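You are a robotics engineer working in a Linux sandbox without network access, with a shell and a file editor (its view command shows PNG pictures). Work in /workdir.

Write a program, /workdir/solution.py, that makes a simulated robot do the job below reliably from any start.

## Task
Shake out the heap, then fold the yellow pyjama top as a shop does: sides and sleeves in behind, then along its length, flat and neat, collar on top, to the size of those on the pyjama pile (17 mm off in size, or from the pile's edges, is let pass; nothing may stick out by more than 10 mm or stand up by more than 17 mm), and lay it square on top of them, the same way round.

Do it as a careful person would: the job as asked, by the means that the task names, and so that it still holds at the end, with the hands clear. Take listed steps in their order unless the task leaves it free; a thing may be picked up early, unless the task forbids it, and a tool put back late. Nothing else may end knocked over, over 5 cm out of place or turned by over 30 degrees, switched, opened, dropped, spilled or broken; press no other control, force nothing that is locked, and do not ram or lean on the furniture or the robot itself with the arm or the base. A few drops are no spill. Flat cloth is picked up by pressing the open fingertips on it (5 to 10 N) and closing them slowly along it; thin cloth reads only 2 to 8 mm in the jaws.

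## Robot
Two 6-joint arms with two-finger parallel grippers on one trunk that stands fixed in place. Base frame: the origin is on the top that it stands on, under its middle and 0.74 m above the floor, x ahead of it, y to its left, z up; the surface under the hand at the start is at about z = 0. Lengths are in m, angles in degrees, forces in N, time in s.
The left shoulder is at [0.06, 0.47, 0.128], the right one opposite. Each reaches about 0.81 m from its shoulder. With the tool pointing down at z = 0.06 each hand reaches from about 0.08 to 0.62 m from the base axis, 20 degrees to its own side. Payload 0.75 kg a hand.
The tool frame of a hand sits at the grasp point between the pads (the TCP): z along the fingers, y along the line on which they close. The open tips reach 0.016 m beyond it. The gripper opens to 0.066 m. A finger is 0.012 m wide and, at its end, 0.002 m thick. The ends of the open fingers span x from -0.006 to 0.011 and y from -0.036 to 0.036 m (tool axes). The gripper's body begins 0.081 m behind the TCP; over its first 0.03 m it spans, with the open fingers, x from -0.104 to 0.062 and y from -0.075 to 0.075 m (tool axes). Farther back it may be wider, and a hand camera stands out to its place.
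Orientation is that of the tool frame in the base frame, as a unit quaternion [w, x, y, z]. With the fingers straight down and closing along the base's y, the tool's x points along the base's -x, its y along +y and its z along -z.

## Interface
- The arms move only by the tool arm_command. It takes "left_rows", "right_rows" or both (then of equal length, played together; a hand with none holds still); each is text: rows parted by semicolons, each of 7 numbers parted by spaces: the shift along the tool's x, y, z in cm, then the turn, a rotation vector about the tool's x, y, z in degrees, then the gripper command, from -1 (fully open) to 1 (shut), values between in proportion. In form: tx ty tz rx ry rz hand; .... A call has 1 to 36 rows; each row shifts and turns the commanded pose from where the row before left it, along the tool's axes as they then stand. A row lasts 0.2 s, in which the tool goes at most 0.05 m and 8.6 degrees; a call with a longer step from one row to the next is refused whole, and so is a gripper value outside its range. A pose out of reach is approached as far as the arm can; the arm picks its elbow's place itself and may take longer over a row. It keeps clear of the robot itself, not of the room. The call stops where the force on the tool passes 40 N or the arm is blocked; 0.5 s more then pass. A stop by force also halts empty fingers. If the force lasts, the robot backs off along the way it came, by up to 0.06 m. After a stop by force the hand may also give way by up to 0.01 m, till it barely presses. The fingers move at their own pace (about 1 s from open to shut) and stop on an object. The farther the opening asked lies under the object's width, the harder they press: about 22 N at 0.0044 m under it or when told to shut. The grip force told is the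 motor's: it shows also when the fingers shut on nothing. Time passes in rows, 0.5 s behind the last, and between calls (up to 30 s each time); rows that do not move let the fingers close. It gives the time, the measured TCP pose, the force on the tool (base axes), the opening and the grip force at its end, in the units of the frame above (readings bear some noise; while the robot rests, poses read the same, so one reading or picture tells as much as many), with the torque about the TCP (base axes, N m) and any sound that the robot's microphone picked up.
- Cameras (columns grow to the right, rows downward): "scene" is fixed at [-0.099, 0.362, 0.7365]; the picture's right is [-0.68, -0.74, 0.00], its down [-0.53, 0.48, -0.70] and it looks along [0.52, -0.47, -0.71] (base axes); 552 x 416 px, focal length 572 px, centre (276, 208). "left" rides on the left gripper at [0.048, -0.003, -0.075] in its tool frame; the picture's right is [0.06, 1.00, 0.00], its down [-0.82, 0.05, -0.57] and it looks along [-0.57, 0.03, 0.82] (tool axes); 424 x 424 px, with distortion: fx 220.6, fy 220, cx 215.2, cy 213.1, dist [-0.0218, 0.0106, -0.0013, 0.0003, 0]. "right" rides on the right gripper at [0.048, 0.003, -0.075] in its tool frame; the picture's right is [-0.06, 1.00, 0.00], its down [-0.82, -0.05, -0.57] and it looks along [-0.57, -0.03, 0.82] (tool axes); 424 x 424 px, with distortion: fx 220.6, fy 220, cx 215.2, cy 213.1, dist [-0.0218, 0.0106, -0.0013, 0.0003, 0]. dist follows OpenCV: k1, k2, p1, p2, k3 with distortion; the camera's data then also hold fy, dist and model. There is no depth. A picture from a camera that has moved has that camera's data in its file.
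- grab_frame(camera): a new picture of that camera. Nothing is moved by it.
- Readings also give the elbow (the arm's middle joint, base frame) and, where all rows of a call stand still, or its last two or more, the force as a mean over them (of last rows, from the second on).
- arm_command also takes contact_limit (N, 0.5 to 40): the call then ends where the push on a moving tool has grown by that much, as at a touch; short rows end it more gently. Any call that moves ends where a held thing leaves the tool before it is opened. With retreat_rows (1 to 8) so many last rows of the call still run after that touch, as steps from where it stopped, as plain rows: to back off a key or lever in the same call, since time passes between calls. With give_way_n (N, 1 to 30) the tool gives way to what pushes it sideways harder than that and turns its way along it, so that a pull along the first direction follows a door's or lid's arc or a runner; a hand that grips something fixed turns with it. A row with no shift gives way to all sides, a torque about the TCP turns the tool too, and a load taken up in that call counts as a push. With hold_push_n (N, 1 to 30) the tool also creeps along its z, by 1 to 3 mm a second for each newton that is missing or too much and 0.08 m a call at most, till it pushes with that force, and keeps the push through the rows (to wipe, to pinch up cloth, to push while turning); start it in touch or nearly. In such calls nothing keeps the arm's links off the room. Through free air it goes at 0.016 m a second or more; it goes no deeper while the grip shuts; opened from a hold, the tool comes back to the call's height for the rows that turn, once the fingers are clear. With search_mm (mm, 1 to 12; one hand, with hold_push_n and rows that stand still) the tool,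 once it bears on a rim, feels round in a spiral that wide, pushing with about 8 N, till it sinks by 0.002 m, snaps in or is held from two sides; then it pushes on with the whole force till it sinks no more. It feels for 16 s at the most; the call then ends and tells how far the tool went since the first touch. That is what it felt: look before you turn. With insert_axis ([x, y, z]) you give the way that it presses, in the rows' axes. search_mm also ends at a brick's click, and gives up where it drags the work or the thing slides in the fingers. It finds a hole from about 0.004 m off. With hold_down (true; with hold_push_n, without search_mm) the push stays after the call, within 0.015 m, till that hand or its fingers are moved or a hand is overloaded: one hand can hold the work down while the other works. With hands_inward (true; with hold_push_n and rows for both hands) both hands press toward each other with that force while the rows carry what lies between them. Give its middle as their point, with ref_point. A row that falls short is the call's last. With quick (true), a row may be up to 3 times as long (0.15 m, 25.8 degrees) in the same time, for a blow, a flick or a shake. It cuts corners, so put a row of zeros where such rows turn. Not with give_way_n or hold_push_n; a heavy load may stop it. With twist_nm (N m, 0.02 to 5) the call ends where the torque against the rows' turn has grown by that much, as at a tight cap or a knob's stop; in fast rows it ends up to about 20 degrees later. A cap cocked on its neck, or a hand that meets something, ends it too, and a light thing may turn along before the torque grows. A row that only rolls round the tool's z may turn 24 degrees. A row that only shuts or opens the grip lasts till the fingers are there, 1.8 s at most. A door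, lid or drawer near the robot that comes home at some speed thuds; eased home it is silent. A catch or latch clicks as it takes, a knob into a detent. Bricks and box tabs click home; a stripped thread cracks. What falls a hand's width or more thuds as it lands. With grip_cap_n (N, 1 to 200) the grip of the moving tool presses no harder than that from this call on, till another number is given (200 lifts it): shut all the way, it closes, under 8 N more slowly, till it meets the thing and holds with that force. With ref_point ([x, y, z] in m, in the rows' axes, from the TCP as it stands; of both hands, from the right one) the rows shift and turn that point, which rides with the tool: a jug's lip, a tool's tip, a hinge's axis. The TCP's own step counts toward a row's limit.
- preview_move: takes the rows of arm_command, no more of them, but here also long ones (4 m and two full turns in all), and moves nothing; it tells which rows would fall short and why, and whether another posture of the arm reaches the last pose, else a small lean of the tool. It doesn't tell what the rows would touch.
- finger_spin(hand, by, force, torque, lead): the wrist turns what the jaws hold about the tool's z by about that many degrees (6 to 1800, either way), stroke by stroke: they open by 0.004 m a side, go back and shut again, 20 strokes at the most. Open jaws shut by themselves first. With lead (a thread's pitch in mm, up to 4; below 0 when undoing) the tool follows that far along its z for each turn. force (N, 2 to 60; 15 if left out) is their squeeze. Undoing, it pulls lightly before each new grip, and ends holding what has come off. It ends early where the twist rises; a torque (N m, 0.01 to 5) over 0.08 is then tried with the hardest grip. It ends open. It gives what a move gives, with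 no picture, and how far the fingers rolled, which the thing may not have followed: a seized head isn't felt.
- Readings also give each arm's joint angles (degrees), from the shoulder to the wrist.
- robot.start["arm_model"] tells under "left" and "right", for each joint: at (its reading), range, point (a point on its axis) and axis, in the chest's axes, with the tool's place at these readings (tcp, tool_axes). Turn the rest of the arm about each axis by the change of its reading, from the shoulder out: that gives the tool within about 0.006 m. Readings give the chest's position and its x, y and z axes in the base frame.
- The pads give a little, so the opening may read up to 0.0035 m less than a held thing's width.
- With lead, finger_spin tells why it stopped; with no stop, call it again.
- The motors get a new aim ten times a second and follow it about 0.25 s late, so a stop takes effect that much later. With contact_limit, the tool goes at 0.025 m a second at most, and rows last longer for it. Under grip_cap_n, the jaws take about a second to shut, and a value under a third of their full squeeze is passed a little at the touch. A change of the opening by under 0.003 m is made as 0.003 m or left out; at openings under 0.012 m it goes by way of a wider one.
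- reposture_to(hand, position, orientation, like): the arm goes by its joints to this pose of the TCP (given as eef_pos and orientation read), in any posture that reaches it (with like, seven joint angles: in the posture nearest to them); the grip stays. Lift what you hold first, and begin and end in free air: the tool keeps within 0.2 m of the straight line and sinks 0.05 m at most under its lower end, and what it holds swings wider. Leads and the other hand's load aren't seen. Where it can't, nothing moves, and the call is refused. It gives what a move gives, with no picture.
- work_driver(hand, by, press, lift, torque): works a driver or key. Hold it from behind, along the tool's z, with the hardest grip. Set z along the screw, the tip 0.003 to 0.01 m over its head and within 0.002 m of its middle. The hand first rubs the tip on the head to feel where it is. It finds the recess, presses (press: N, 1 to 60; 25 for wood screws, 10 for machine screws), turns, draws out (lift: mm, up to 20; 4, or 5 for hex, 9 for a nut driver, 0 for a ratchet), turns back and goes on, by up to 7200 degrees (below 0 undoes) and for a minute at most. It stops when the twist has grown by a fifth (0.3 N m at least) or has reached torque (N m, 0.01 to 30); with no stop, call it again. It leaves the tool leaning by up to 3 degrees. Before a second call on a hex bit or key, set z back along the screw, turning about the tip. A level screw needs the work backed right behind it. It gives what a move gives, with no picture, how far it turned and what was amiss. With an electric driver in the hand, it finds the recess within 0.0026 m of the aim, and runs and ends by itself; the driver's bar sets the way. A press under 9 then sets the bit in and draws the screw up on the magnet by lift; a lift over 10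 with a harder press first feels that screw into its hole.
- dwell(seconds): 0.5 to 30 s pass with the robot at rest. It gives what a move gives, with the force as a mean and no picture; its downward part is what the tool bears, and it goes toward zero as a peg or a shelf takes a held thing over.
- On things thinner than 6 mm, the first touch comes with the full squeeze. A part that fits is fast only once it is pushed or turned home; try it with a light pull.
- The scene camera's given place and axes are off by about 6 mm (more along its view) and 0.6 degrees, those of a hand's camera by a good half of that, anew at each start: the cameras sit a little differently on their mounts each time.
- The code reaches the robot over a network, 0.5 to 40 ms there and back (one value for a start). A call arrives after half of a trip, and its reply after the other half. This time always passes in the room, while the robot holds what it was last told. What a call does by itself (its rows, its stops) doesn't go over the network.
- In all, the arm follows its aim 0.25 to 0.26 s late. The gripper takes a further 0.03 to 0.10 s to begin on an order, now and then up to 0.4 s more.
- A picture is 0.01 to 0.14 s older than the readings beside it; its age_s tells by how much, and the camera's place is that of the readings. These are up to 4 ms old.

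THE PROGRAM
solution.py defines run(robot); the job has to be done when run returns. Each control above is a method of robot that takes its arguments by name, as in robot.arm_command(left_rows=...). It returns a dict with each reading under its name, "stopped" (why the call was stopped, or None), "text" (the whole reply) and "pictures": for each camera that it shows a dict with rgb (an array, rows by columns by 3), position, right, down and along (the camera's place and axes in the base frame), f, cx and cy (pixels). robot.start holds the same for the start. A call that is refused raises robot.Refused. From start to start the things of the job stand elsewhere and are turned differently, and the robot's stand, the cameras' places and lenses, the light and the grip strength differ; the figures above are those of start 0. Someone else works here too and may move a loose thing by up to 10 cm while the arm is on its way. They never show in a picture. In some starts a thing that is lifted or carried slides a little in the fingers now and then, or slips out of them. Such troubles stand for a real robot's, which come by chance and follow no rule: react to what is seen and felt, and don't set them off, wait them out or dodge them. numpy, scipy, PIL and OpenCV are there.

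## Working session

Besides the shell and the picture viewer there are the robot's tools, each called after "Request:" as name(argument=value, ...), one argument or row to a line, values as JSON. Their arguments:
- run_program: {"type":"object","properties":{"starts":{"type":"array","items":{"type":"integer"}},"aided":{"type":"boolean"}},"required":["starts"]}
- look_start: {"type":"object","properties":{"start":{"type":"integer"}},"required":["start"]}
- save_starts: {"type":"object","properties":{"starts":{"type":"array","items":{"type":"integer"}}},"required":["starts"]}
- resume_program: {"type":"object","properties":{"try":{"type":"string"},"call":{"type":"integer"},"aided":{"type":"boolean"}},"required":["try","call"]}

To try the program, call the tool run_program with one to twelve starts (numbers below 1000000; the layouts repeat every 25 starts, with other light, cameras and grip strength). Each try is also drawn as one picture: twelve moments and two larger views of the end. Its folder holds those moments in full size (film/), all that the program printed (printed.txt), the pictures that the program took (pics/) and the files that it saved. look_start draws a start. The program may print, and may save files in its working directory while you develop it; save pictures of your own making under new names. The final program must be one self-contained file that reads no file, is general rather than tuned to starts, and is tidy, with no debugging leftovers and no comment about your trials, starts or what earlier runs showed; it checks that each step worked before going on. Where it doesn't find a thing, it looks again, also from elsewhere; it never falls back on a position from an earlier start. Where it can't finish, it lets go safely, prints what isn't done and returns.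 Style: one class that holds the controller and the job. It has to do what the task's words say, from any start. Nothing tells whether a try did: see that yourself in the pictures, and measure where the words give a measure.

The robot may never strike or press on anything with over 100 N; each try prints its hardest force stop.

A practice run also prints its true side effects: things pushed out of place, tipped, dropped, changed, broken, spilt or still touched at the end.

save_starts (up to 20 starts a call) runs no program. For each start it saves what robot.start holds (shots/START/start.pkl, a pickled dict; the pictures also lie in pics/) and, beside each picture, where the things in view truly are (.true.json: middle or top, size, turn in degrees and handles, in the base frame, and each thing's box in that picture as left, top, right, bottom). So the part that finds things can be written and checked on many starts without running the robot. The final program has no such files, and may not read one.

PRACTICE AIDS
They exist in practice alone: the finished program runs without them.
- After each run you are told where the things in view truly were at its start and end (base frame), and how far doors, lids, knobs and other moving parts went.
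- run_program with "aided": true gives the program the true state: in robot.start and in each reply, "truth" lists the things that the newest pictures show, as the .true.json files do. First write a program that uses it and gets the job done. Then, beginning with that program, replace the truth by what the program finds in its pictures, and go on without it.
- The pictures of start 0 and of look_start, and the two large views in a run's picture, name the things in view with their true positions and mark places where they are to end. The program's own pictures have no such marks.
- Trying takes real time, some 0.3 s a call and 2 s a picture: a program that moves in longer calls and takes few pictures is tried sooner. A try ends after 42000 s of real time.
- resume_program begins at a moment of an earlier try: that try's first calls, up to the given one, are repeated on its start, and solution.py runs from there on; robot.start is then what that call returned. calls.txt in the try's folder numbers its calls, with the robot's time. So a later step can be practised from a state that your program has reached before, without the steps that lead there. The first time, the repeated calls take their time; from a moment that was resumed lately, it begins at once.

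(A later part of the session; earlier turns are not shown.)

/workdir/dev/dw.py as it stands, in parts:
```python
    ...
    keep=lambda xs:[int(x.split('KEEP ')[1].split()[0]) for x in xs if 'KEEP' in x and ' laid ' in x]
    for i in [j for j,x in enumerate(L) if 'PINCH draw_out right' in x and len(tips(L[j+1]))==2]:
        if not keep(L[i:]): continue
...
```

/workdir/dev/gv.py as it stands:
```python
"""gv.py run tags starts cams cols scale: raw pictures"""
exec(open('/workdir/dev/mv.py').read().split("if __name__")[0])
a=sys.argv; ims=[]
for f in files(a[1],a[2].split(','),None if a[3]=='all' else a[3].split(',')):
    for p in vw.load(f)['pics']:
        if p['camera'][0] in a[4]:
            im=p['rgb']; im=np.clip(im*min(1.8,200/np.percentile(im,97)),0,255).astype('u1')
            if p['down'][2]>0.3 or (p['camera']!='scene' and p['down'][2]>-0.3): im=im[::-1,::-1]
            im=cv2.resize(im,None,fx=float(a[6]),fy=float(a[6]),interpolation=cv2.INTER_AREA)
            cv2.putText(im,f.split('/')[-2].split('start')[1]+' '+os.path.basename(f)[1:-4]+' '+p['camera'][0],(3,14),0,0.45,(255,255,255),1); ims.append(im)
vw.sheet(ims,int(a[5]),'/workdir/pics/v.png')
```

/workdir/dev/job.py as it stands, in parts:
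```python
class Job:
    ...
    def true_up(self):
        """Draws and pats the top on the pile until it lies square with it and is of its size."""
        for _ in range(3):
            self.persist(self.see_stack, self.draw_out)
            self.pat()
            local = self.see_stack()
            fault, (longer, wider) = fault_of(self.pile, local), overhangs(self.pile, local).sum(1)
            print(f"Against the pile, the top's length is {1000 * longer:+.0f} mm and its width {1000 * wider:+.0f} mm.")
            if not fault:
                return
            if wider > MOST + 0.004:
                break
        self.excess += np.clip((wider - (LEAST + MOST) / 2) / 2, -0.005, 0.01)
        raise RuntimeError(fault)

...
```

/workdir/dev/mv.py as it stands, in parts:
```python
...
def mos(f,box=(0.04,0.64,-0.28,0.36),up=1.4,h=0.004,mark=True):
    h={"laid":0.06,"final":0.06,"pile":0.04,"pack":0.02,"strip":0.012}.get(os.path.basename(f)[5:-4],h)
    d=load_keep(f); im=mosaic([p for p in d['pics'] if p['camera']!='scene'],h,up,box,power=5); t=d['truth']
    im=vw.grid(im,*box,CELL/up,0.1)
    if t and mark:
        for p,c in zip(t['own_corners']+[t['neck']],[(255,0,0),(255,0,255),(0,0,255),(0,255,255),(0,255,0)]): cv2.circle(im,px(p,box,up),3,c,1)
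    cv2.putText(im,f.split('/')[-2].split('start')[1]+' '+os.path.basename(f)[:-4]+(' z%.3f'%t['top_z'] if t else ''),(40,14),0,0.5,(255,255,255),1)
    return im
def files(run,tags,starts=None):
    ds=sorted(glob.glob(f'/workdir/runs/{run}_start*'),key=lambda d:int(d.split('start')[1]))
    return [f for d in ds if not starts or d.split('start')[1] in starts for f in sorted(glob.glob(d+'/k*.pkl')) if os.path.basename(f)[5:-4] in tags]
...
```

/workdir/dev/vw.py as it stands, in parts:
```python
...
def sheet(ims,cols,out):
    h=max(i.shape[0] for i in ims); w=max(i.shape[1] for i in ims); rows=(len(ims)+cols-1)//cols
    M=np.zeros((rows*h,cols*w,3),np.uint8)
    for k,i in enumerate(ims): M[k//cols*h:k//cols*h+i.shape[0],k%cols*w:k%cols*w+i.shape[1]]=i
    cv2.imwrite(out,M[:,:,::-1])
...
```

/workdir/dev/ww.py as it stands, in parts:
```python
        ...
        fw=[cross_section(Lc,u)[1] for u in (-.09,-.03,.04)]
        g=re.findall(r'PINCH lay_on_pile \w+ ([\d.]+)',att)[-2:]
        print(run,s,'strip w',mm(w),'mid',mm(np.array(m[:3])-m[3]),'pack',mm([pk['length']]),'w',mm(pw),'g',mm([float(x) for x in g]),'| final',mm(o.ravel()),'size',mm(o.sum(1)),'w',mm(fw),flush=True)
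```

View /workdir/pics/v.png

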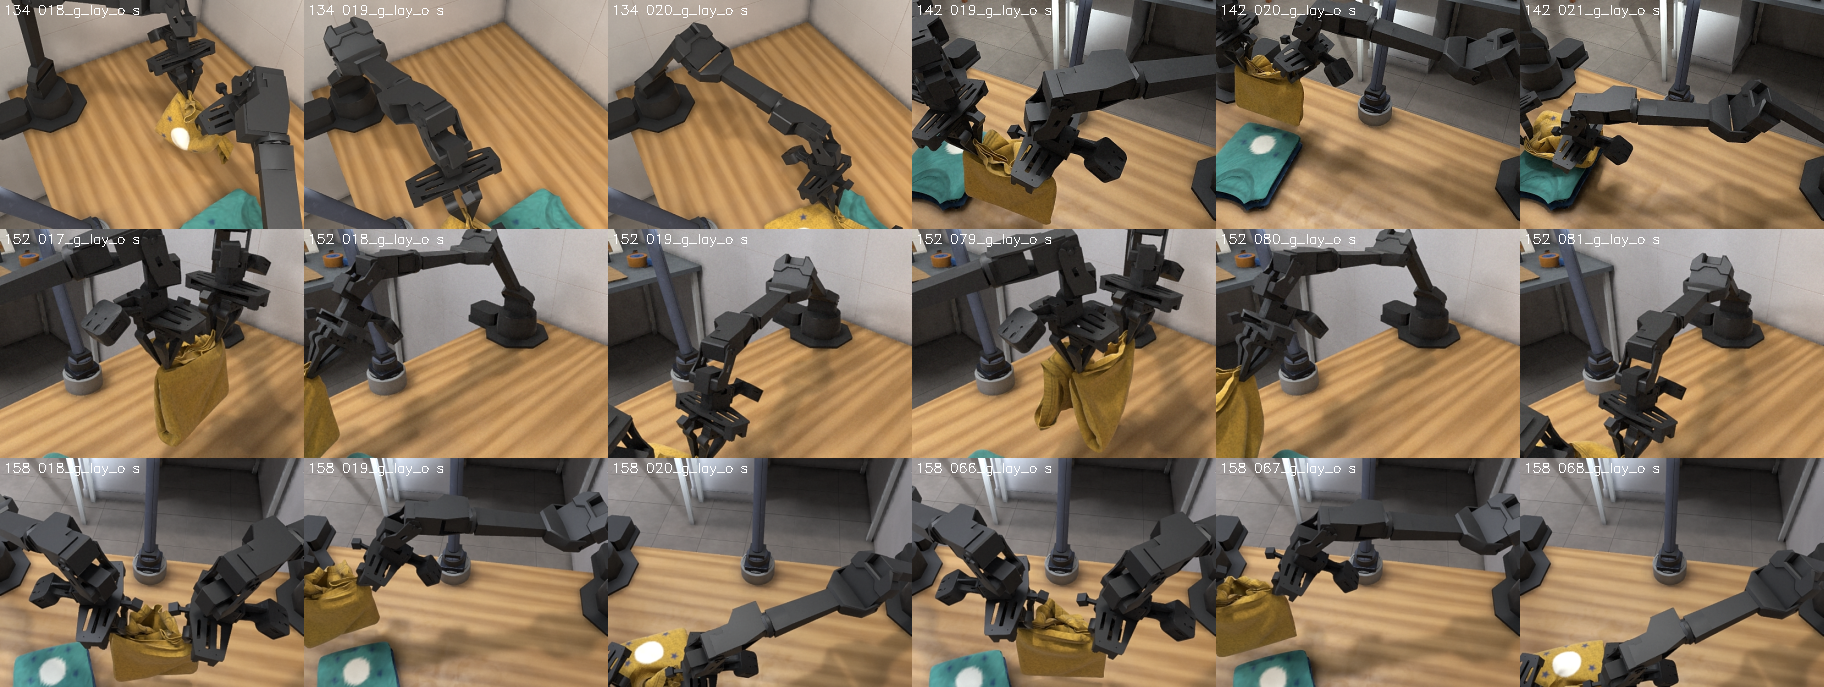

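```bash
cd /workdir; for d in runs/031_start* runs/030_start*; do echo -n "${d#runs/} "; grep -E "SEE_PACK|PINCH lay_on|PRINT|PINCH draw" $d/log.txt | sed -E "s/^\[[^]]*\] //; s/SEE_PACK.*'width': ([0-9.]+).*'length': ([0-9.]+).*'hem': ([0-9.]+), 'hem_width': ([0-9.]+).*/P w\1 L\2 hem\3 hw\4/; s/PINCH lay_on_pile //; s/PINCH draw_out /d/; s/PRINT Against the pile, the top's length is/=/; s/PRINT While laying the top (on the pile|flat),/!!/; s/mm and its width//" | uniq | cut -c1-50 | paste -sd'|'; done
```

```text
031_start134 P w0.166 L0.232 hem0.191 hw0.131|left 0.0073|right 0.0061|dleft 0.0022|dright 0.004|= +25  +1 mm.|dleft 0.0039|dright 0.003|= +33  +9 mm.|!! the top has not come to the pile's size: starti|!! the fingers get no hold on the cloth.|PRINT BUG cap|PRINT 134 real 9519
031_start138 P w0.167 L0.249 hem0.182 hw0.158|left 0.0074|right 0.0081|dleft 0.0053|dright 0.0081|= +5  +16 mm.|= +5  +15 mm.|= +6  +15 mm.|!! the top has not come to lie square on the pile:|!! the right hand cannot reach [ 0.62 -0.07  0.46]|PRINT BUG cap|PRINT 138 real 9513
031_start142 P w0.181 L0.263 hem0.157 hw0.159|P w0.182 L0.263 hem0.157 hw0.159|left 0.0063|right 0.0077|!! the top's front does not show: starting over.|PRINT failed the yellow top is not to be seen|PRINT 142 real 4061
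031_start146 P w0.177 L0.249 hem0.178 hw0.156|P w0.178 L0.25 hem0.177 hw0.156|left 0.0067|right 0.0081|dleft 0.0046|dright 0.0029|= +0  +6 mm.|PRINT done|PRINT 146 real 4064
031_start147 P w0.17 L0.242 hem0.17 hw0.158|P w0.171 L0.242 hem0.17 hw0.158|left 0.0063|right 0.0067|dleft 0.0044|dright 0.0033|= -19  -3 mm.|= -17  -3 mm.|!! the top has not come to the pile's size: starti|!! the hands would meet.|PRINT failed the hands would meet|PRINT 147 real 4999
031_start152 P w0.184 L0.246 hem0.175 hw0.172|P w0.184 L0.247 hem0.174 hw0.172|left 0.007|right 0.007|dleft 0.0062|dright 0.0046|= -2  +9 mm.|!! forced: starting over.|P w0.178 L0.252 hem0.163 hw0.174|P w0.177 L0.252 hem0.163 hw0.174|left 0.0041|right 0.0076|PRINT failed the top's front does not show
031_start155 P w0.173 L0.241 hem0.181 hw0.155|P w0.172 L0.241 hem0.181 hw0.155|left 0.0064|right 0.0075|dleft 0.0068|dright 0.0026|= -5  +1 mm.|!! forced: starting over.|P w0.175 L0.252 hem0.169 hw0.165|P w0.176 L0.251 hem0.169 hw0.165|left 0.0066|right 0.0057|dleft 0.0035|dright 0.0057|= +19  -4 mm.|= +21  -4 mm.|PRINT failed the top has not come to the pile's si|PRINT 155 real 9284
031_start158 P w0.179 L0.241 hem0.182 hw0.156|P w0.179 L0.242 hem0.182 hw0.156|left 0.0073|right 0.0067|dleft 0.0086|dright 0.0043|= -8  -0 mm.|!! forced: starting over.|P w0.177 L0.243 hem0.179 hw0.166|P w0.178 L0.243 hem0.179 hw0.166|left 0.0067|right 0.0076|dleft 0.0073|dright 0.0035|= +1  +3 mm.|PRINT done|PRINT 158 real 8330
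031_start161 P w0.179 L0.247 hem0.178 hw0.153|P w0.178 L0.244 hem0.181 hw0.153|left 0.0078|right 0.0071|dleft 0.0048|dright 0.0059|= +2  +15 mm.|PRINT done|PRINT 161 real 4972
031_start165 P w0.176 L0.247 hem0.18 hw0.166|P w0.178 L0.249 hem0.178 hw0.166|left 0.007|right 0.0065|dleft 0.0023|dright 0.0065|= +2  +11 mm.|PRINT done|PRINT 165 real 4059
031_start171 P w0.169 L0.247 hem0.178 hw0.164|P w0.167 L0.247 hem0.178 hw0.164|left 0.0066|right 0.0078|dleft 0.005|dright 0.0023|= +4  +6 mm.|PRINT done|PRINT 171 real 4476
031_start173 P w0.175 L0.25 hem0.172 hw0.156|P w0.175 L0.25 hem0.171 hw0.156|left 0.0068|right 0.0079|dleft 0.0072|dright 0.0043|= +7  +8 mm.|PRINT done|PRINT 173 real 4543
030_start150 P w0.182 L0.242 hem0.18 hw0.163|P w0.182 L0.241 hem0.18 hw0.163|left 0.007|right 0.0072|dleft 0.0046|dright 0.0042|PRINT done|PRINT 150 real 3374
030_start152 P w0.179 L0.248 hem0.173 hw0.15|P w0.179 L0.249 hem0.171 hw0.15|left 0.0081|right 0.0081|dleft 0.0067|dright 0.0019|PRINT done|PRINT 152 real 3496
030_start154 P w0.186 L0.248 hem0.173 hw0.169|P w0.186 L0.247 hem0.173 hw0.169|left 0.0062|right 0.0069|dleft 0.0049|dright 0.0036|PRINT done|PRINT 154 real 3678
030_start155 P w0.17 L0.239 hem0.186 hw0.128|P w0.171 L0.238 hem0.187 hw0.128|left 0.0079|right 0.0068|dleft 0.0073|dright 0.0|dright 0.0048|dleft 0.0075|dright 0.0073|!! the top has not come to the pile's size: shakin|P w0.176 L0.245 hem0.177 hw0.157|P w0.176 L0.245 hem0.176 hw0.157|left 0.0077|right 0.0077|dleft 0.0062|dright 0.0062|PRINT done|PRINT 155 real 9982
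030_start158 P w0.179 L0.237 hem0.192 hw0.148|left 0.007|right 0.0073|dleft 0.0067|dright 0.0062|PRINT done|PRINT 158 real 3573
030_start161 !! the cloth has slipped or caught.|!! the fingers get no hold on the cloth.|!! the top does not come to lie flat: shaking it o|P w0.19 L0.254 hem0.167 hw0.18|P w0.19 L0.256 hem0.165 hw0.18|left 0.0078|right 0.0065|dleft 0.0034|dright 0.0038|dleft 0.0071|dright 0.004|!! the top has not come to the pile's size: shakin|!! the right hand cannot reach [0.46 0.11 0.01].|P w0.186 L0.256 hem0.171 hw0.16|P w0.188 L0.257 hem0.169 hw0.16|left 0.0082|right 0.0071|dleft 0.0042|PRINT BUG cap|PRINT 161 real 16082
030_start163 P w0.181 L0.246 hem0.175 hw0.169|P w0.182 L0.246 hem0.174 hw0.169|left 0.0065|right 0.0066|dleft 0.0054|dright 0.0061|PRINT done|PRINT 163 real 3523
030_start165 P w0.188 L0.251 hem0.174 hw0.176|P w0.187 L0.252 hem0.173 hw0.176|left 0.0063|right 0.0067|dleft 0.0067|dright 0.0016|dleft 0.0068|dright 0.0016|dleft 0.0061|dright 0.002|!! the top has not come to the pile's size: shakin|PRINT failed the pile does not slide as it should|PRINT 165 real 4406
030_start167 P w0.187 L0.253 hem0.161 hw0.172|P w0.188 L0.253 hem0.162 hw0.172|left 0.0076|right 0.0064|dleft 0.0088|dright 0.008|dleft 0.0084|dright 0.0036|dleft 0.0076|dright 0.0044|PRINT done|PRINT 167 real 4853
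030_start171 !! the fingers get no hold on the cloth.|!! the hands would meet.|P w0.183 L0.262 hem0.164 hw0.173|P w0.183 L0.263 hem0.163 hw0.173|left 0.0073|right 0.0074|!! the top has not come to the pile's size: shakin|!! the right hand cannot reach [0.47 0.11 0.02].|P w0.184 L0.261 hem0.167 hw0.166|P w0.183 L0.261 hem0.168 hw0.166|left 0.0069|right 0.0083|dleft 0.0086|dright 0.005|!! the top has not come to the pile's size: shakin|!! the fingers get no hold on the cloth.|!! the hands would meet.|P w0.184 L0.256 hem0.165 hw0.162|P w0.184 L0.257 hem0.164 hw0.162|left 0.0069|right 0.0074|dleft 0.0022|dright 0.0044|PRINT failed the top has not come to the pile's si|PRINT 171 real 15336
030_start173 P w0.185 L0.243 hem0.181 hw0.164|P w0.186 L0.243 hem0.181 hw0.164|left 0.0065|right 0.0072|dleft 0.0079|dright 0.0072|!! the top has not come to the pile's size: shakin|!! the right hand cannot reach [0.49 0.13 0.02].|!! the right hand cannot reach [0.48 0.14 0.02].|P w0.182 L0.241 hem0.178 hw0.159|left 0.0065|right 0.0076|dleft 0.0043|dright 0.0065|!! the top has not come to the pile's size: shakin|P w0.184 L0.248 hem0.172 hw0.159|P w0.185 L0.248 hem0.172 hw0.159|left 0.0036|right 0.0065|dleft 0.0065|dright 0.0065|PRINT failed the top has not come to the pile's si|PRINT 173 real 11053
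030_start174 P w0.18 L0.247 hem0.172 hw0.164|P w0.18 L0.248 hem0.171 hw0.164|left 0.0052|right 0.0068|!! the top's front does not show: shaking it out a|P w0.182 L0.244 hem0.177 hw0.163|P w0.182 L0.243 hem0.178 hw0.163|left 0.008|right 0.0062|dleft 0.0033|dright 0.0051|PRINT done|PRINT 174 real 7449
```

```bash
cd /workdir; python3 dev/gv.py 031 g_lay_o 134,142,152 lr 6 0.7
```

```text
(no output)
```

View /workdir/pics/v.png

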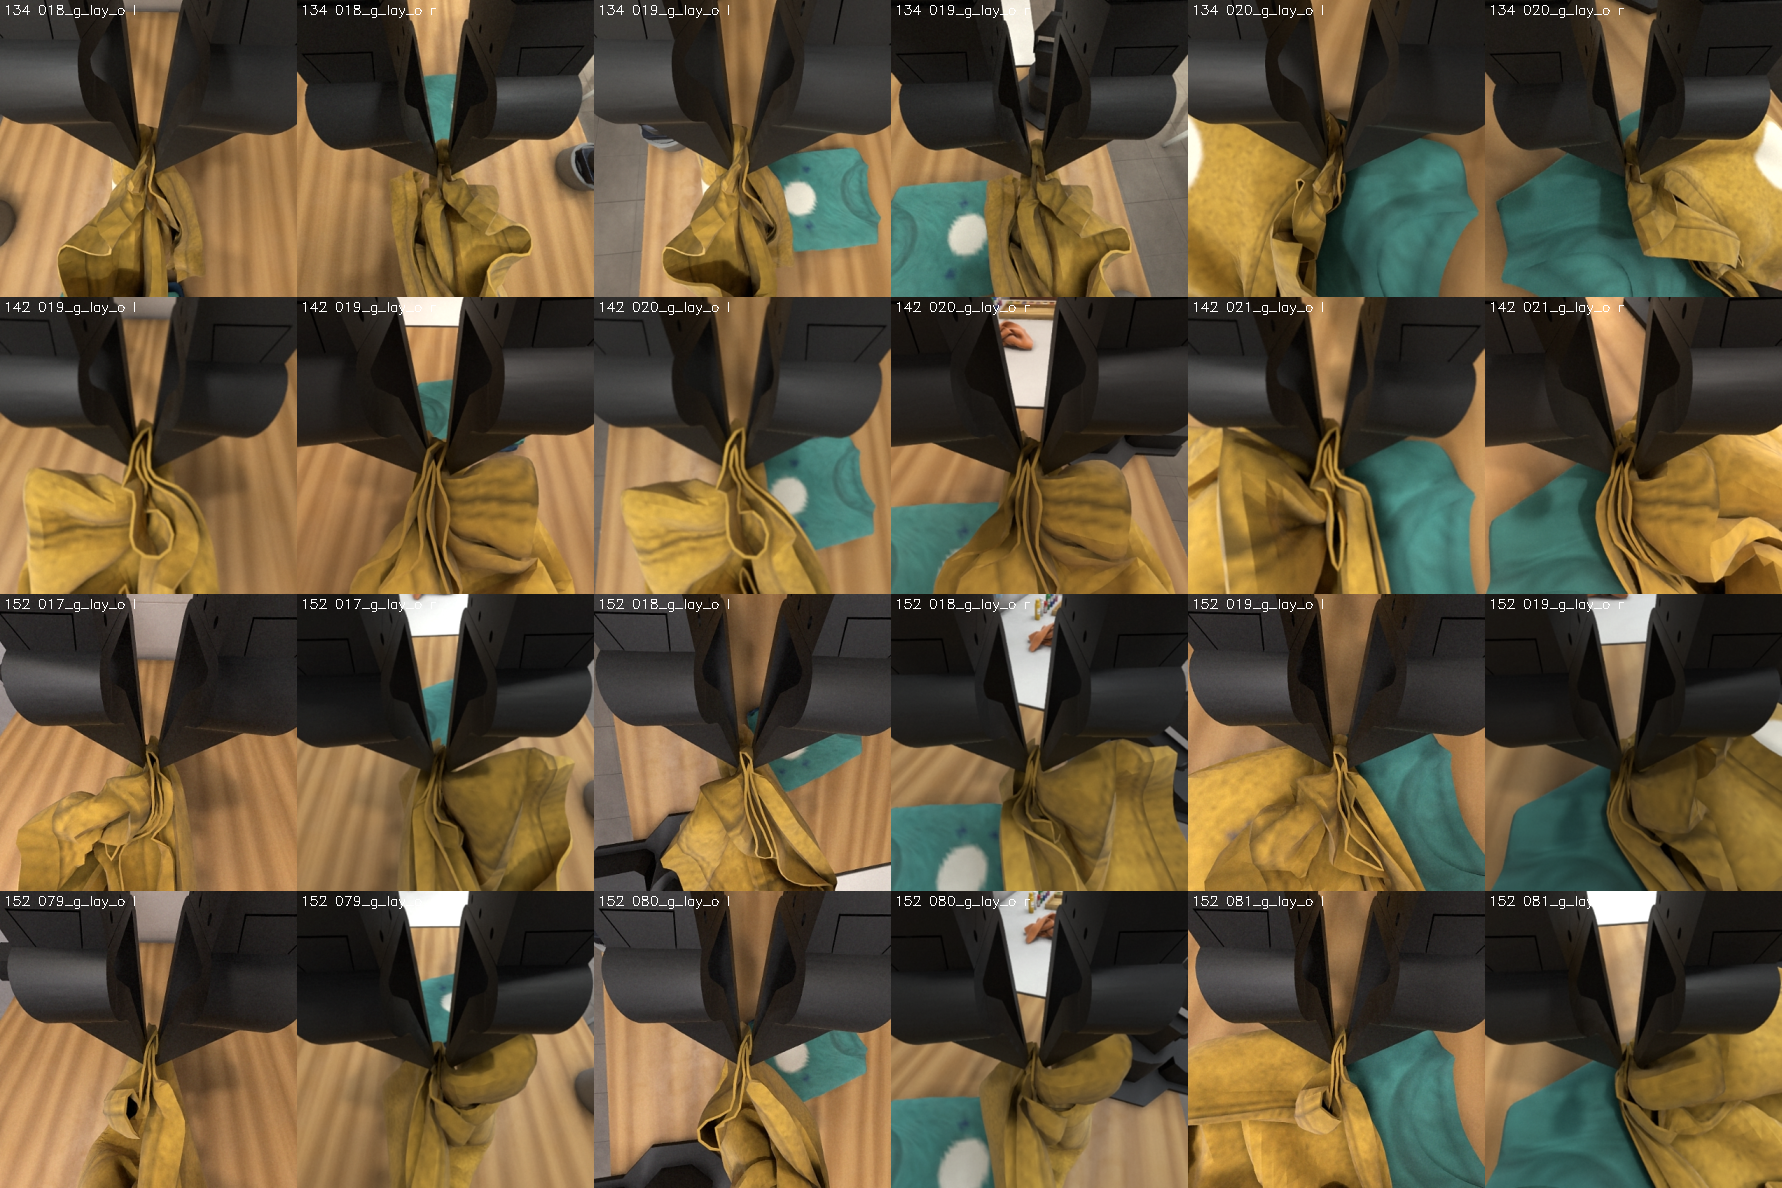

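```bash
cd /workdir; tail -75 runs/031_start147/log.txt | cut -c1-260
```

```text
    return self.send(self.route(legs), **options)
                     ~~~~~~~~~~^^^^^^
  File "solution.py", line 838, in route
    raise RuntimeError("the hands would meet")
RuntimeError: the hands would meet

[717.0 4930 #563] PRINT failed the hands would meet
[717.0 4930 #563] PUT DOWN Traceback (most recent call last):
  File "solution.py", line 1296, in lay_flat
    before, laid = laid, self.lay_anew(top, laid, repeats, misses)
                         ~~~~~~~~~~~~~^^^^^^^^^^^^^^^^^^^^^^^^^^^^
  File "solution.py", line 1278, in lay_anew
    way[1](*way[2:])
    ~~~~~~^^^^^^^^^^
  File "solution.py", line 1195, in shake_open
    self.hang(centre, span, axes, facing)
    ~~~~~~~~~^^^^^^^^^^^^^^^^^^^^^^^^^^^^
  File "solution.py", line 1069, in hang
    self.carry(self.shifted(0.05 * UP), *(self.pair((0.34, y, z), span, axes, share * facing) for share, y, z in turning),
    ~~~~~~~~~~^^^^^^^^^^^^^^^^^^^^^^^^^^^^^^^^^^^^^^^^^^^^^^^^^^^^^^^^^^^^^^^^^^^^^^^^^^^^^^^^^^^^^^^^^^^^^^^^^^^^^^^^^^^^
               self.pair(centre, span, axes))
               ^^^^^^^^^^^^^^^^^^^^^^^^^^^^^^
  File "solution.py", line 1571, in carry
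    super().carry(*legs, **options)
    ~~~~~~~~~~~~~^^^^^^^^^^^^^^^^^^
  File "solution.py", line 1002, in carry
    paths = self.route(legs)
  File "solution.py", line 838, in route
    raise RuntimeError("the hands would meet")
RuntimeError: the hands would meet

During handling of the above exception, another exception occurred:

Traceback (most recent call last):
  File "solution.py", line 1615, in run
    job.work(); print("done")
    ~~~~~~~~^^
  File "solution.py", line 1494, in work
    self.fold_and_stack()
    ~~~~~~~~~~~~~~~~~~~^^
  File "solution.py", line 1553, in fold_and_stack
    super().fold_and_stack()
    ~~~~~~~~~~~~~~~~~~~~~~^^
  File "solution.py", line 1461, in fold_and_stack
    top = self.lay_flat()
  File "solution.py", line 1301, in lay_flat
    self.put_down()
    ~~~~~~~~~~~~~^^
  File "solution.py", line 1576, in put_down
    super().put_down()
    ~~~~~~~~~~~~~~~~^^
  File "solution.py", line 1035, in put_down
    self.let_go({hand: 0.0 for hand in holding})
    ~~~~~~~~~~~^^^^^^^^^^^^^^^^^^^^^^^^^^^^^^^^^
  File "solution.py", line 1013, in let_go
    self.move({hand: (p, R, opening) for hand, (p, R) in now.items()},
    ~~~~~~~~~^^^^^^^^^^^^^^^^^^^^^^^^^^^^^^^^^^^^^^^^^^^^^^^^^^^^^^^^^
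  File "solution.py", line 847, in move
    return self.send(self.route(legs), **options)
                     ~~~~~~~~~~^^^^^^
  File "solution.py", line 838, in route
    raise RuntimeError("the hands would meet")
RuntimeError: the hands would meet

[717.0 4933 #566] KEEP 43 g_mishap {'centre': [0.366, 0.08, 0.018], 'corners': [[0.174, 0.096, 0.019], [0.48, -0.005, 0.001], [0.549, 0.106, 0.002], [0.208, 0.144, 0.01]], 'top_z': 0.058, 'own_corners': [[0.546, 0.083, 0.002], [0.41, 0.006, 0.002], [0.455, 0.0
[719.1 4952 #567]    7  l [0.521 0.124 0.105] e[  0.   5. -12.] F[-5.9, 4.3, -1.9] g0.0344 
[721.4 4971 #568]    9  l [0.337 0.319 0.319] e[ 9. -0. -9.] F[3.2, -0.5, 1.6] g0.0655 
[724.2 4993 #570]    7  r [ 0.457 -0.019  0.081] e[ -3.  -3. -34.] F[0.1, 0.3, -1.9] g0.0352 
[731.2 4998 #571]    25  r [ 0.337 -0.318  0.319] e[ 9.  1. -9.] F[4.2, 0.3, 1.4] g0.0659 
[732.7 4999 #573]    1  l [0.333 0.32  0.319] e[ 5.  1. -9.] F[2.5, -0.1, 0.6] g0.0655 r [ 0.334 -0.319  0.32 ] e[ 6.  0. -9.] F[4.4, 0.6, 1.8] g0.0659 
[732.7 4999 #573] PRINT 147 real 4999
```

```bash
cd /workdir; grep -n -A400 "front does not show: sta" runs/031_start142/log.txt | grep -v "^[0-9]*-\[[^]]*\]    " | cut -c1-220 | head -70; grep -B6 -A6 "STOP" runs/031_start152/log.txt | cut -c1-260
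```

```text
265:[481.0 3948 #369] PRINT While laying the top on the pile, the top's front does not show: starting over.
266-[481.0 3948 #369] PUT DOWN NoneType: None
267-
268-[481.0 3950 #372] KEEP 23 g_mishap {'centre': [0.281, -0.196, 0.059], 'corners': [[0.189, -0.126, 0.059], [0.213, -0.299, 0.067], [0.376, -0.257, 0.055], [0.357, -0.094, 0.055]], 'top_z': 0.111, 'own_corners': [[0.34
272-[485.8 3955 #381] KEEP 24 tangle {'centre': [0.281, -0.196, 0.059], 'corners': [[0.189, -0.126, 0.059], [0.213, -0.299, 0.067], [0.376, -0.257, 0.055], [0.357, -0.094, 0.055]], 'top_z': 0.111, 'own_corners': [[0.343,
278-[494.0 3962 #390] KEEP 25 tangle {'centre': [0.281, -0.196, 0.059], 'corners': [[0.189, -0.126, 0.059], [0.213, -0.299, 0.067], [0.376, -0.257, 0.055], [0.357, -0.094, 0.055]], 'top_z': 0.111, 'own_corners': [[0.343,
288-[513.5 4033 #403] KEEP 26 final {'centre': [0.274, -0.372, 0.058], 'corners': [[0.172, -0.442, 0.066], [0.34, -0.463, 0.054], [0.382, -0.305, 0.055], [0.215, -0.272, 0.058]], 'top_z': 0.11, 'own_corners': [[0.346, -0
289-[513.5 4033 #403] SQUARE_END {'middle': array([ 0.179, -0.344,  0.   ]), 'heading': -13.987, 'width': 0.192, 'fit': 0.895, 'length': 0.183}
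290-[513.5 4033 #403] FIND_STACK {'middle': array([ 0.268, -0.366,  0.   ]), 'heading': -13.987, 'width': 0.189, 'fit': 0.978, 'length': 0.23}
294-[518.4 4038 #412] KEEP 27 tangle {'centre': [0.274, -0.372, 0.058], 'corners': [[0.172, -0.442, 0.066], [0.34, -0.463, 0.054], [0.382, -0.305, 0.055], [0.215, -0.272, 0.058]], 'top_z': 0.11, 'own_corners': [[0.346, -
298-[523.6 4044 #422] KEEP 28 tangle {'centre': [0.274, -0.372, 0.058], 'corners': [[0.172, -0.442, 0.066], [0.34, -0.463, 0.054], [0.382, -0.305, 0.055], [0.215, -0.272, 0.058]], 'top_z': 0.11, 'own_corners': [[0.346, -
302-[529.6 4051 #432] KEEP 29 tangle {'centre': [0.274, -0.372, 0.058], 'corners': [[0.172, -0.442, 0.066], [0.34, -0.463, 0.054], [0.382, -0.305, 0.055], [0.215, -0.272, 0.058]], 'top_z': 0.11, 'own_corners': [[0.346, -
306-[535.6 4057 #441] KEEP 30 tangle {'centre': [0.274, -0.372, 0.058], 'corners': [[0.172, -0.442, 0.066], [0.34, -0.463, 0.054], [0.382, -0.305, 0.055], [0.215, -0.272, 0.058]], 'top_z': 0.11, 'own_corners': [[0.346, -
307-[535.6 4058 #441] Traceback (most recent call last):
308-  File "solution.py", line 1615, in run
309-    job.work(); print("done")
310-    ~~~~~~~~^^
311-  File "solution.py", line 1493, in work
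312-    self.start_over()
313-    ~~~~~~~~~~~~~~~^^
314-  File "solution.py", line 1482, in start_over
315-    self.persist(self.see_tangle, self.fetch)
316-    ~~~~~~~~~~~~^^^^^^^^^^^^^^^^^^^^^^^^^^^^^
317-  File "solution.py", line 1040, in persist
318-    seen = look()
319-  File "solution.py", line 1157, in see_tangle
320-    centre = centre_of(self.look((0.36, 0.0), 0.25, 0.008)["patch"])
321-                       ~~~~~~~~~^^^^^^^^^^^^^^^^^^^^^^^^^^
322-  File "solution.py", line 947, in look
323-    raise RuntimeError("the yellow top is not to be seen")
324-RuntimeError: the yellow top is not to be seen
325-
326-[535.6 4058 #441] PRINT failed the yellow top is not to be seen
327-[535.6 4058 #441] PUT DOWN Traceback (most recent call last):
328-  File "solution.py", line 1615, in run
329-    job.work(); print("done")
330-    ~~~~~~~~^^
331-  File "solution.py", line 1493, in work
332-    self.start_over()
333-    ~~~~~~~~~~~~~~~^^
334-  File "solution.py", line 1482, in start_over
335-    self.persist(self.see_tangle, self.fetch)
336-    ~~~~~~~~~~~~^^^^^^^^^^^^^^^^^^^^^^^^^^^^^
337-  File "solution.py", line 1040, in persist
338-    seen = look()
339-  File "solution.py", line 1157, in see_tangle
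340-    centre = centre_of(self.look((0.36, 0.0), 0.25, 0.008)["patch"])
341-                       ~~~~~~~~~^^^^^^^^^^^^^^^^^^^^^^^^^^
342-  File "solution.py", line 947, in look
343-    raise RuntimeError("the yellow top is not to be seen")
344-RuntimeError: the yellow top is not to be seen
345-
346-[535.6 4059 #444] KEEP 31 g_mishap {'centre': [0.274, -0.372, 0.058], 'corners': [[0.172, -0.442, 0.066], [0.34, -0.463, 0.054], [0.382, -0.305, 0.055], [0.215, -0.272, 0.058]], 'top_z': 0.11, 'own_corners': [[0.346,
348-[538.8 4061 #445] PRINT 142 real 4061
[607.1 4945 #470] PINCH shake_open right 0.0035
[609.9 4971 #471]    11  l [0.402 0.163 0.446] e[  3.  -6. -14.] F[-1.5, 2.0, -4.6] g0.0032 r [0.407 0.001 0.432] e[  7.  10. -27.] F[-0.5, -1.1, -3.2] g0.0032 
[609.9 4973 #474] KEEP 36 g_shake {'centre': [0.384, 0.099, 0.301], 'corners': [[0.305, 0.189, 0.2], [0.388, -0.041, 0.248], [0.452, -0.044, 0.244], [0.358, 0.195, 0.168]], 'top_z': 0.461, 'own_corners': [[0.391, -0.032, 0.243], [0.438, 0.007, 0.37], [0.375, 0
[611.5 4985 #475]    5 {'quick': True} l [0.401 0.17  0.448] e[  2.   1. -11.] F[3.4, -4.1, 5.1] g0.0032 r [ 0.399 -0.008  0.443] e[ -1.   0. -16.] F[-2.9, -3.7, -4.2] g0.0032 
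[611.5 4987 #478] KEEP 37 g_shake {'centre': [0.38, 0.096, 0.304], 'corners': [[0.322, 0.183, 0.174], [0.388, -0.048, 0.256], [0.452, -0.048, 0.252], [0.377, 0.186, 0.325]], 'top_z': 0.462, 'own_corners': [[0.391, -0.039, 0.25], [0.428, -0.006, 0.378], [0.376,
[614.2 5005 #479]    2 {'contact_limit': 9} l [0.395 0.195 0.448] e[0. 0. 0.] F[3.1, -6.1, 4.0] g0.0035 r [ 0.396 -0.032  0.437] e[0. 0. 0.] F[1.5, 5.4, 3.0] g0.0032 stopped in row 2 (left hand): the force on the tool changed by as much as was asked; the comma
[614.2 5005 #479] STOP shake_open stopped in row 2 (left hand): the force on the tool changed by as much as was asked; the commanded pose now lies on the row's line, as far along as the tool got
[616.0 5018 #480]    5 {'quick': True} l [0.395 0.193 0.457] e[-5.  4. -3.] F[2.2, -3.1, 4.8] g0.0032 r [ 0.403 -0.02   0.445] e[  3.   9. -15.] F[2.9, 6.8, 4.6] g0.003 
[616.0 5020 #483] KEEP 38 g_shake {'centre': [0.388, 0.124, 0.3], 'corners': [[0.327, 0.2, 0.339], [0.39, -0.032, 0.406], [0.46, -0.001, 0.225], [0.38, 0.234, 0.159]], 'top_z': 0.468, 'own_corners': [[0.442, -0.016, 0.251], [0.406, 0.007, 0.379], [0.36, 0.147,
[620.5 5052 #484]    19  l [0.211 0.195 0.027] e[11. -4.  7.] F[-0.2, -2.4, 1.7] g0.0032 r [ 0.208 -0.019  0.019] e[ 7. -0. -1.] F[-0.6, -0.7, -0.6] g0.003 
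[620.5 5054 #487] KEEP 39 g_shake {'centre': [0.32, 0.128, 0.013], 'corners': [[0.188, 0.211, 0.022], [0.178, -0.029, 0.017], [0.532, 0.1, 0.007], [0.461, 0.238, 0.01]], 'top_z': 0.054, 'own_corners': [[0.371, -0.03, 0.002], [0.278, 0.008, 0.005], [0.253, 0.16
[627.2 5088 #488]    6  l [0.176 0.201 0.133] e[ 1.  2. -7.] F[1.8, 0.3, -2.3] g0.0354 r [ 0.18  -0.019  0.119] e[  5.   1. -21.] F[0.5, 0.6, -2.7] g0.0351 
[629.6 5090 #489]    9  l [0.226 0.221 0.361] e[-3.  3.  1.] F[-2.2, 2.0, -3.4] g0.0659 r [ 0.235 -0.111  0.343] e[  6.   7. -16.] F[-0.3, -0.2, -2.9] g0.0659 
--
[650.8 5167 #505] PINCH shake_open right 0.0024
[653.9 5189 #506]    12  l [0.4   0.138 0.457] e[-0. -3. -3.] F[-3.7, 3.3, -5.6] g0.0024 r [0.41  0.028 0.429] e[ 10.   8. -30.] F[0.5, 0.0, -2.3] g0.0022 
[653.9 5191 #509] KEEP 41 g_shake {'centre': [0.374, 0.113, 0.243], 'corners': [[0.289, 0.099, 0.1], [0.39, 0.011, 0.424], [0.463, 0.094, 0.011], [0.375, 0.22, 0.32]], 'top_z': 0.481, 'own_corners': [[0.312, 0.043, 0.108], [0.438, 0.105, 0.002], [0.309, 0.169,
[655.6 5203 #510]    5 {'quick': True} l [0.402 0.138 0.451] e[ 2. -3. -8.] F[1.1, -0.6, 0.4] g0.0024 r [0.405 0.02  0.443] e[  4.   0. -17.] F[-3.3, -5.5, -3.9] g0.0022 
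[655.6 5205 #513] KEEP 42 g_shake {'centre': [0.384, 0.107, 0.238], 'corners': [[0.298, 0.077, 0.094], [0.358, -0.008, 0.102], [0.464, 0.132, 0.002], [0.379, 0.196, 0.194]], 'top_z': 0.476, 'own_corners': [[0.329, 0.012, 0.106], [0.444, 0.122, 0.002], [0.349, 
[657.9 5216 #514]    2 {'contact_limit': 9} l [0.403 0.156 0.444] e[0. 0. 0.] F[2.6, -3.5, 3.2] g0.0024 r [0.404 0.005 0.432] e[0. 0. 0.] F[1.0, 3.8, 2.7] g0.0022 stopped in row 1 (right hand): the force on the tool changed by as much as was asked; the command
[657.9 5216 #514] STOP shake_open stopped in row 1 (right hand): the force on the tool changed by as much as was asked; the commanded pose now lies on the row's line, as far along as the tool got
[659.5 5225 #515]    5 {'quick': True} l [0.397 0.155 0.455] e[-2.  4. -5.] F[3.8, -3.8, 4.5] g0.0024 r [0.403 0.013 0.448] e[  3.   4. -11.] F[2.5, 3.6, 3.8] g0.0022 
[659.5 5227 #518] KEEP 43 g_shake {'centre': [0.374, 0.122, 0.242], 'corners': [[0.302, 0.055, 0.102], [0.399, 0.005, 0.456], [0.436, 0.175, 0.002], [0.323, 0.189, 0.134]], 'top_z': 0.477, 'own_corners': [[0.344, 0.009, 0.11], [0.419, 0.161, 0.002], [0.327, 0.
[664.0 5255 #519]    19  l [0.208 0.162 0.03 ] e[ 7.  1. 10.] F[-0.4, -1.4, 1.0] g0.0024 r [0.207 0.019 0.024] e[ 7. -0.  4.] F[0.3, 0.6, 0.0] g0.0022 
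[664.0 5257 #522] KEEP 44 g_shake {'centre': [0.38, 0.122, 0.013], 'corners': [[0.186, 0.009, 0.024], [0.493, -0.044, 0.012], [0.555, 0.211, 0.003], [0.194, 0.195, 0.031]], 'top_z': 0.048, 'own_corners': [[0.489, -0.021, 0.002], [0.498, 0.149, 0.001], [0.463, 
[666.3 5267 #523]    6  l [0.176 0.164 0.133] e[ 1.  3. -7.] F[0.5, -0.6, -2.9] g0.0354 r [0.178 0.017 0.123] e[  3.  -1. -16.] F[-1.0, -1.1, -2.3] g0.0351 
[670.9 5270 #524]    20  l [0.227 0.22  0.361] e[-2.  3.  2.] F[-2.0, 0.8, -4.7] g0.0659 r [ 0.233 -0.114  0.349] e[  4.   4. -10.] F[0.9, 0.4, -2.0] g0.0659 
--
[989.5 7266 #746] SQUARE_END {'middle': array([0.558, 0.058, 0.   ]), 'heading': -170.014, 'width': 0.316, 'fit': 0.788, 'length': 0.432}
[989.5 7266 #746] SEE_TOP None
[992.3 7268 #747]    9  l [0.197 0.234 0.138] e[ 3. -4. -9.] F[1.8, -3.3, 0.7] g0.0459 r [ 0.284 -0.23   0.139] e[ 3. -0. -8.] F[3.1, 2.3, 1.1] g0.0456 
[993.4 7269 #748]    3  l [0.194 0.237 0.053] e[-0. -1.  1.] F[0.1, -0.3, 1.9] g0.0459 r [ 0.282 -0.227  0.054] e[1. 2. 2.] F[1.3, 0.8, 1.5] g0.0456 
[994.6 7270 #749]    3  l [0.193 0.238 0.028] e[-1. -0.  1.] F[0.3, -0.4, 3.1] g0.0459 
[997.5 7280 #750]    18 {'hold_push_n': 7.0, 'insert_axis': [0.0, 0.1045, 0.9945]} l [0.192 0.238 0.003] e[0. 0. 0.] F[0.8, 0.1, 0.1] g0.0437 stopped in row 13 (left hand): the force on the tool passed its limit at 52 N (the readings are from after the stop); 
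[997.5 7280 #750] STOP shake_open stopped in row 13 (left hand): the force on the tool passed its limit at 52 N (the readings are from after the stop); the commanded pose is now the measured one
[998.8 7296 #751]    1  l [0.192 0.238 0.003] e[ 0.  0. -0.] F[-0.3, -0.1, 1.3] g0.0016 
[998.8 7296 #751] PINCH shake_open left 0.0016
[1000.0 7308 #752]    3  r [ 0.284 -0.226  0.033] e[3. 3. 5.] F[0.3, 0.1, 1.8] g0.0456 
[1004.3 7359 #753]    18 {'hold_push_n': 7.0, 'insert_axis': [0.0, -0.1045, 0.9945]} r [ 0.285 -0.207  0.002] e[  1.  -1. -23.] F[-3.0, -3.6, 11.5] g0.0024 
[1004.3 7359 #753] PINCH shake_open right 0.0024
[1007.4 7395 #754]    12  l [0.397 0.292 0.459] e[-3.  2. -1.] F[-1.0, 0.0, 0.3] g0.0016 r [ 0.399 -0.132  0.458] e[-1. -1. -2.] F[-3.6, -3.6, -6.2] g0.0022 
```

```bash
cd /workdir; grep -n -A22 "KEEP 41 top" runs/031_start147/log.txt | cut -c1-230; python3 dev/mv.py 031 tangle 142 3 1.0 "(0.0,0.7,-0.56,0.4)"; cat dev/rec.py
```

```text
418:[684.2 4718 #553] KEEP 41 top {'centre': [0.365, 0.08, 0.02], 'corners': [[0.17, 0.101, 0.019], [0.479, -0.014, 0.02], [0.549, 0.115, 0.002], [0.207, 0.148, 0.009]], 'top_z': 0.058, 'own_corners': [[0.538, 0.093, 0.002], [0.41
419-[684.2 4718 #553] SQUARE_END {'middle': array([0.347, 0.026, 0.   ]), 'heading': 68.577, 'width': 0.323, 'fit': 0.6, 'length': 0.135}
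420-[684.2 4718 #553] SEE_TOP None
421-[689.6 4722 #554]    22  l [0.525 0.114 0.14 ] e[-0.  3. -7.] F[-6.4, 3.8, -2.2] g0.0459 r [ 0.473 -0.006  0.144] e[ 2. -2. -3.] F[0.6, 1.0, 2.2] g0.0459 
422-[690.9 4722 #555]    3  l [0.523 0.112 0.053] e[-3.  1.  1.] F[1.0, -0.5, 1.2] g0.0459 r [ 0.47  -0.004  0.052] e[-1. -0. -0.] F[-0.9, 1.4, 0.7] g0.0459 
423-[692.0 4725 #556]    3  l [0.524 0.115 0.022] e[-1.  4. -5.] F[-5.2, 4.4, -0.8] g0.0459 
424-[700.9 4784 #557]    18 {'hold_push_n': 7.0, 'insert_axis': [0.0867, 0.1045, 0.9907]} l [0.525 0.094 0.002] e[  4.   5. -23.] F[-3.2, 4.6, 8.9] g0.0033 
425-[700.9 4784 #557] PINCH shake_open left 0.0033
426-[706.0 4820 #558]    23  r [ 0.47  -0.008  0.019] e[-1. -4. -8.] F[-3.8, -4.8, 0.4] g0.0459 
427-[715.0 4901 #559]    18 {'hold_push_n': 7.0, 'insert_axis': [-0.6079, 0.2716, 0.7461]} r [0.466 0.012 0.001] e[  5.  -3. -24.] F[-0.5, -3.3, 7.9] g0.0063 
428-[715.0 4901 #559] PINCH shake_open right 0.0063
429-[715.0 4901 #559] PRINT While laying the top flat, the hands would meet.
430-[715.0 4901 #559] PUT DOWN Traceback (most recent call last):
431-  File "solution.py", line 1296, in lay_flat
432-    before, laid = laid, self.lay_anew(top, laid, repeats, misses)
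433-                         ~~~~~~~~~~~~~^^^^^^^^^^^^^^^^^^^^^^^^^^^^
434-  File "solution.py", line 1278, in lay_anew
435-    way[1](*way[2:])
436-    ~~~~~~^^^^^^^^^^
437-  File "solution.py", line 1195, in shake_open
438-    self.hang(centre, span, axes, facing)
439-    ~~~~~~~~~^^^^^^^^^^^^^^^^^^^^^^^^^^^^
440-  File "solution.py", line 1069, in hang
exec(open('/workdir/dev/mv.py').read().split("if __name__")[0])
ims=[]
for s in sys.argv[2].split(','):
    fs=files(sys.argv[1],['tangle','top'],[s]); k=[i for i,f in enumerate(fs) if 'tangle' in f]
    if not k: print(s,'none'); continue
    fs=[f for f in fs[k[0]:] if 'top' in f][:int(sys.argv[3])]
    row=[mos(f,(0.02,0.68,-0.26,0.4),up=0.62) for f in fs]
    ims+=row+[np.zeros_like(row[0])]*(int(sys.argv[3])-len(row))
vw.sheet(ims,int(sys.argv[3]),'/workdir/pics/v.png')
```

View /workdir/pics/v.png

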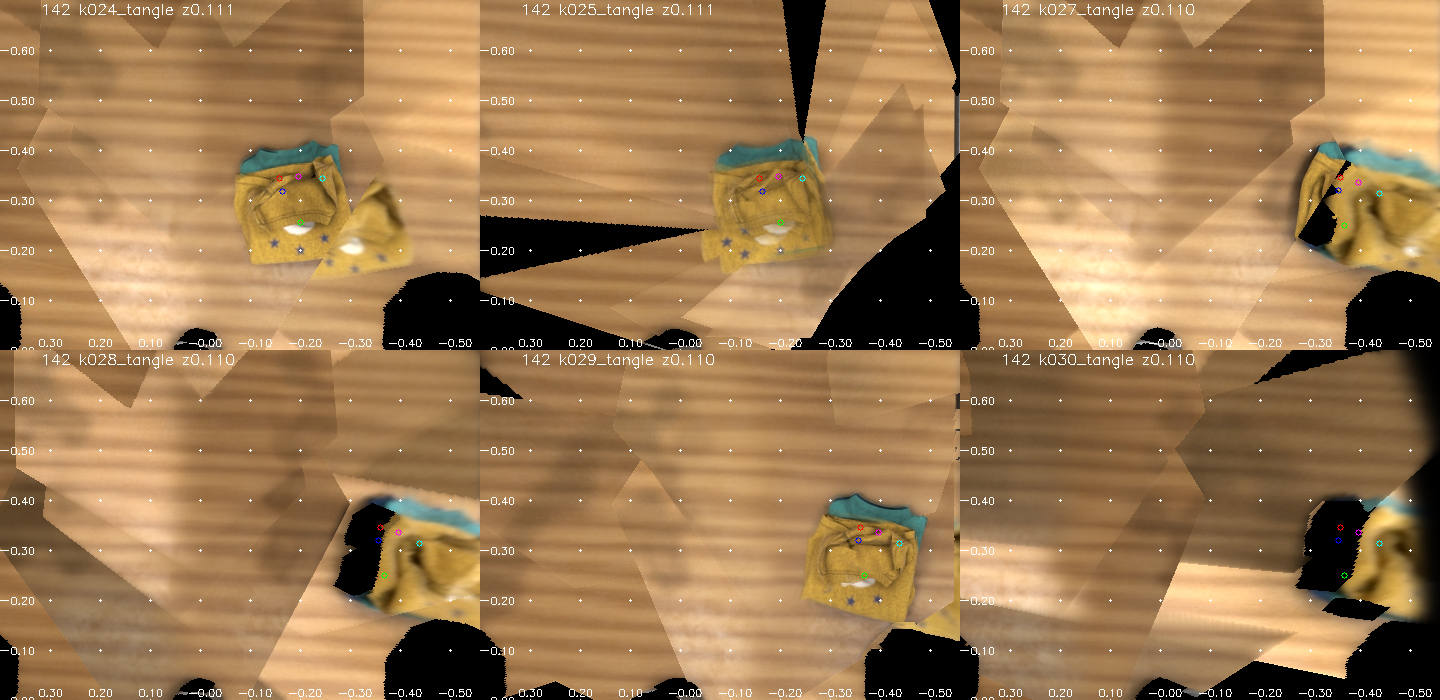

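```bash
cd /workdir; cat > /tmp/st.py <<'EOF'
exec(open('/workdir/dev/mv.py').read().split("if __name__")[0])
ims=[]
for item in sys.argv[1].split(','):
    run,s,att=item.split(':')
    fs=files(run,['sides','strip','pack'],[s]); groups=[]; 
    for f in fs:
        if 'sides' in f and (not groups or 'sides' not in groups[-1][-1]): groups.append([])
        groups[-1].append(f)
    g=groups[int(att)-1]
    row=[f for f in g if 'sides' in f][-4:]+[f for f in g if 'strip' in f][:1]+[f for f in g if 'pack' in f][:1]
    row=[mos(f,(0.06,0.62,-0.2,0.32),up=1.15) for f in row]
    ims+=row+[np.zeros_like(row[0])]*(6-len(row))
vw.sheet(ims,6,'/workdir/pics/v.png')
EOF
cp /tmp/st.py dev/stg.py; python3 dev/stg.py 031:134:1,030:155:1,031:142:1,031:152:2
```

```text
Traceback (most recent call last):
  File "/workdir/dev/stg.py", line 9, in <module>
    g=groups[int(att)-1]
      ~~~~~~^^^^^^^^^^^^
IndexError: list index out of range
```

View /workdir/pics/v.png

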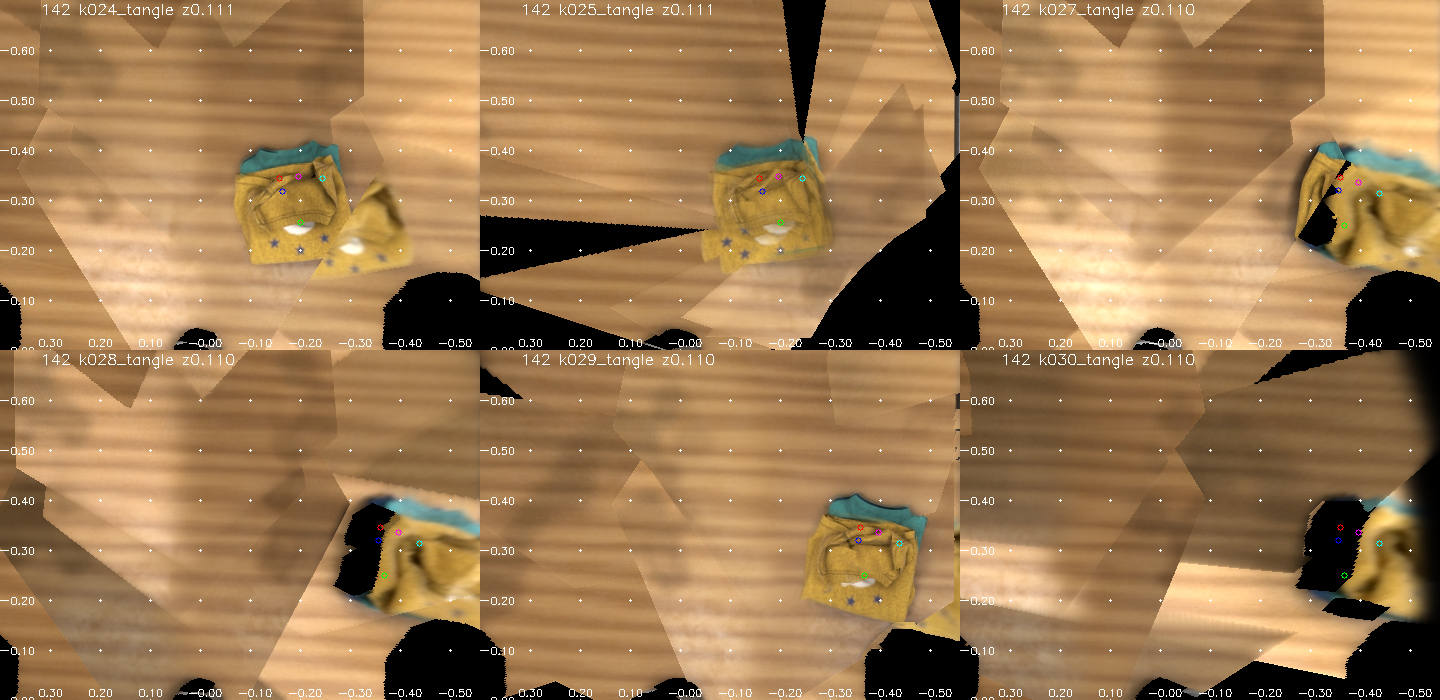

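```bash
cd /workdir; for r in 025 026 027 028 029 030 031; do echo $r $(ls runs/${r}_start*/k*.pkl 2>/dev/null | wc -l) $(ls runs/${r}_start*/log.txt | wc -l); done; ls runs/030_start155 | head; python3 dev/stg.py 031:134:1,031:147:1,031:142:1,031:152:2
```

```text
025 659 12
026 243 12
027 293 12
028 1050 12
029 508 12
030 530 12
031 619 12
calls.txt
film.png
k001_pile.pkl
k014_pile.pkl
k015_pile.pkl
k017_g_lay_o.pkl
k018_g_lay_o.pkl
k019_g_lay_o.pkl
k020_laid.pkl
k021_g_draw_.pkl
```

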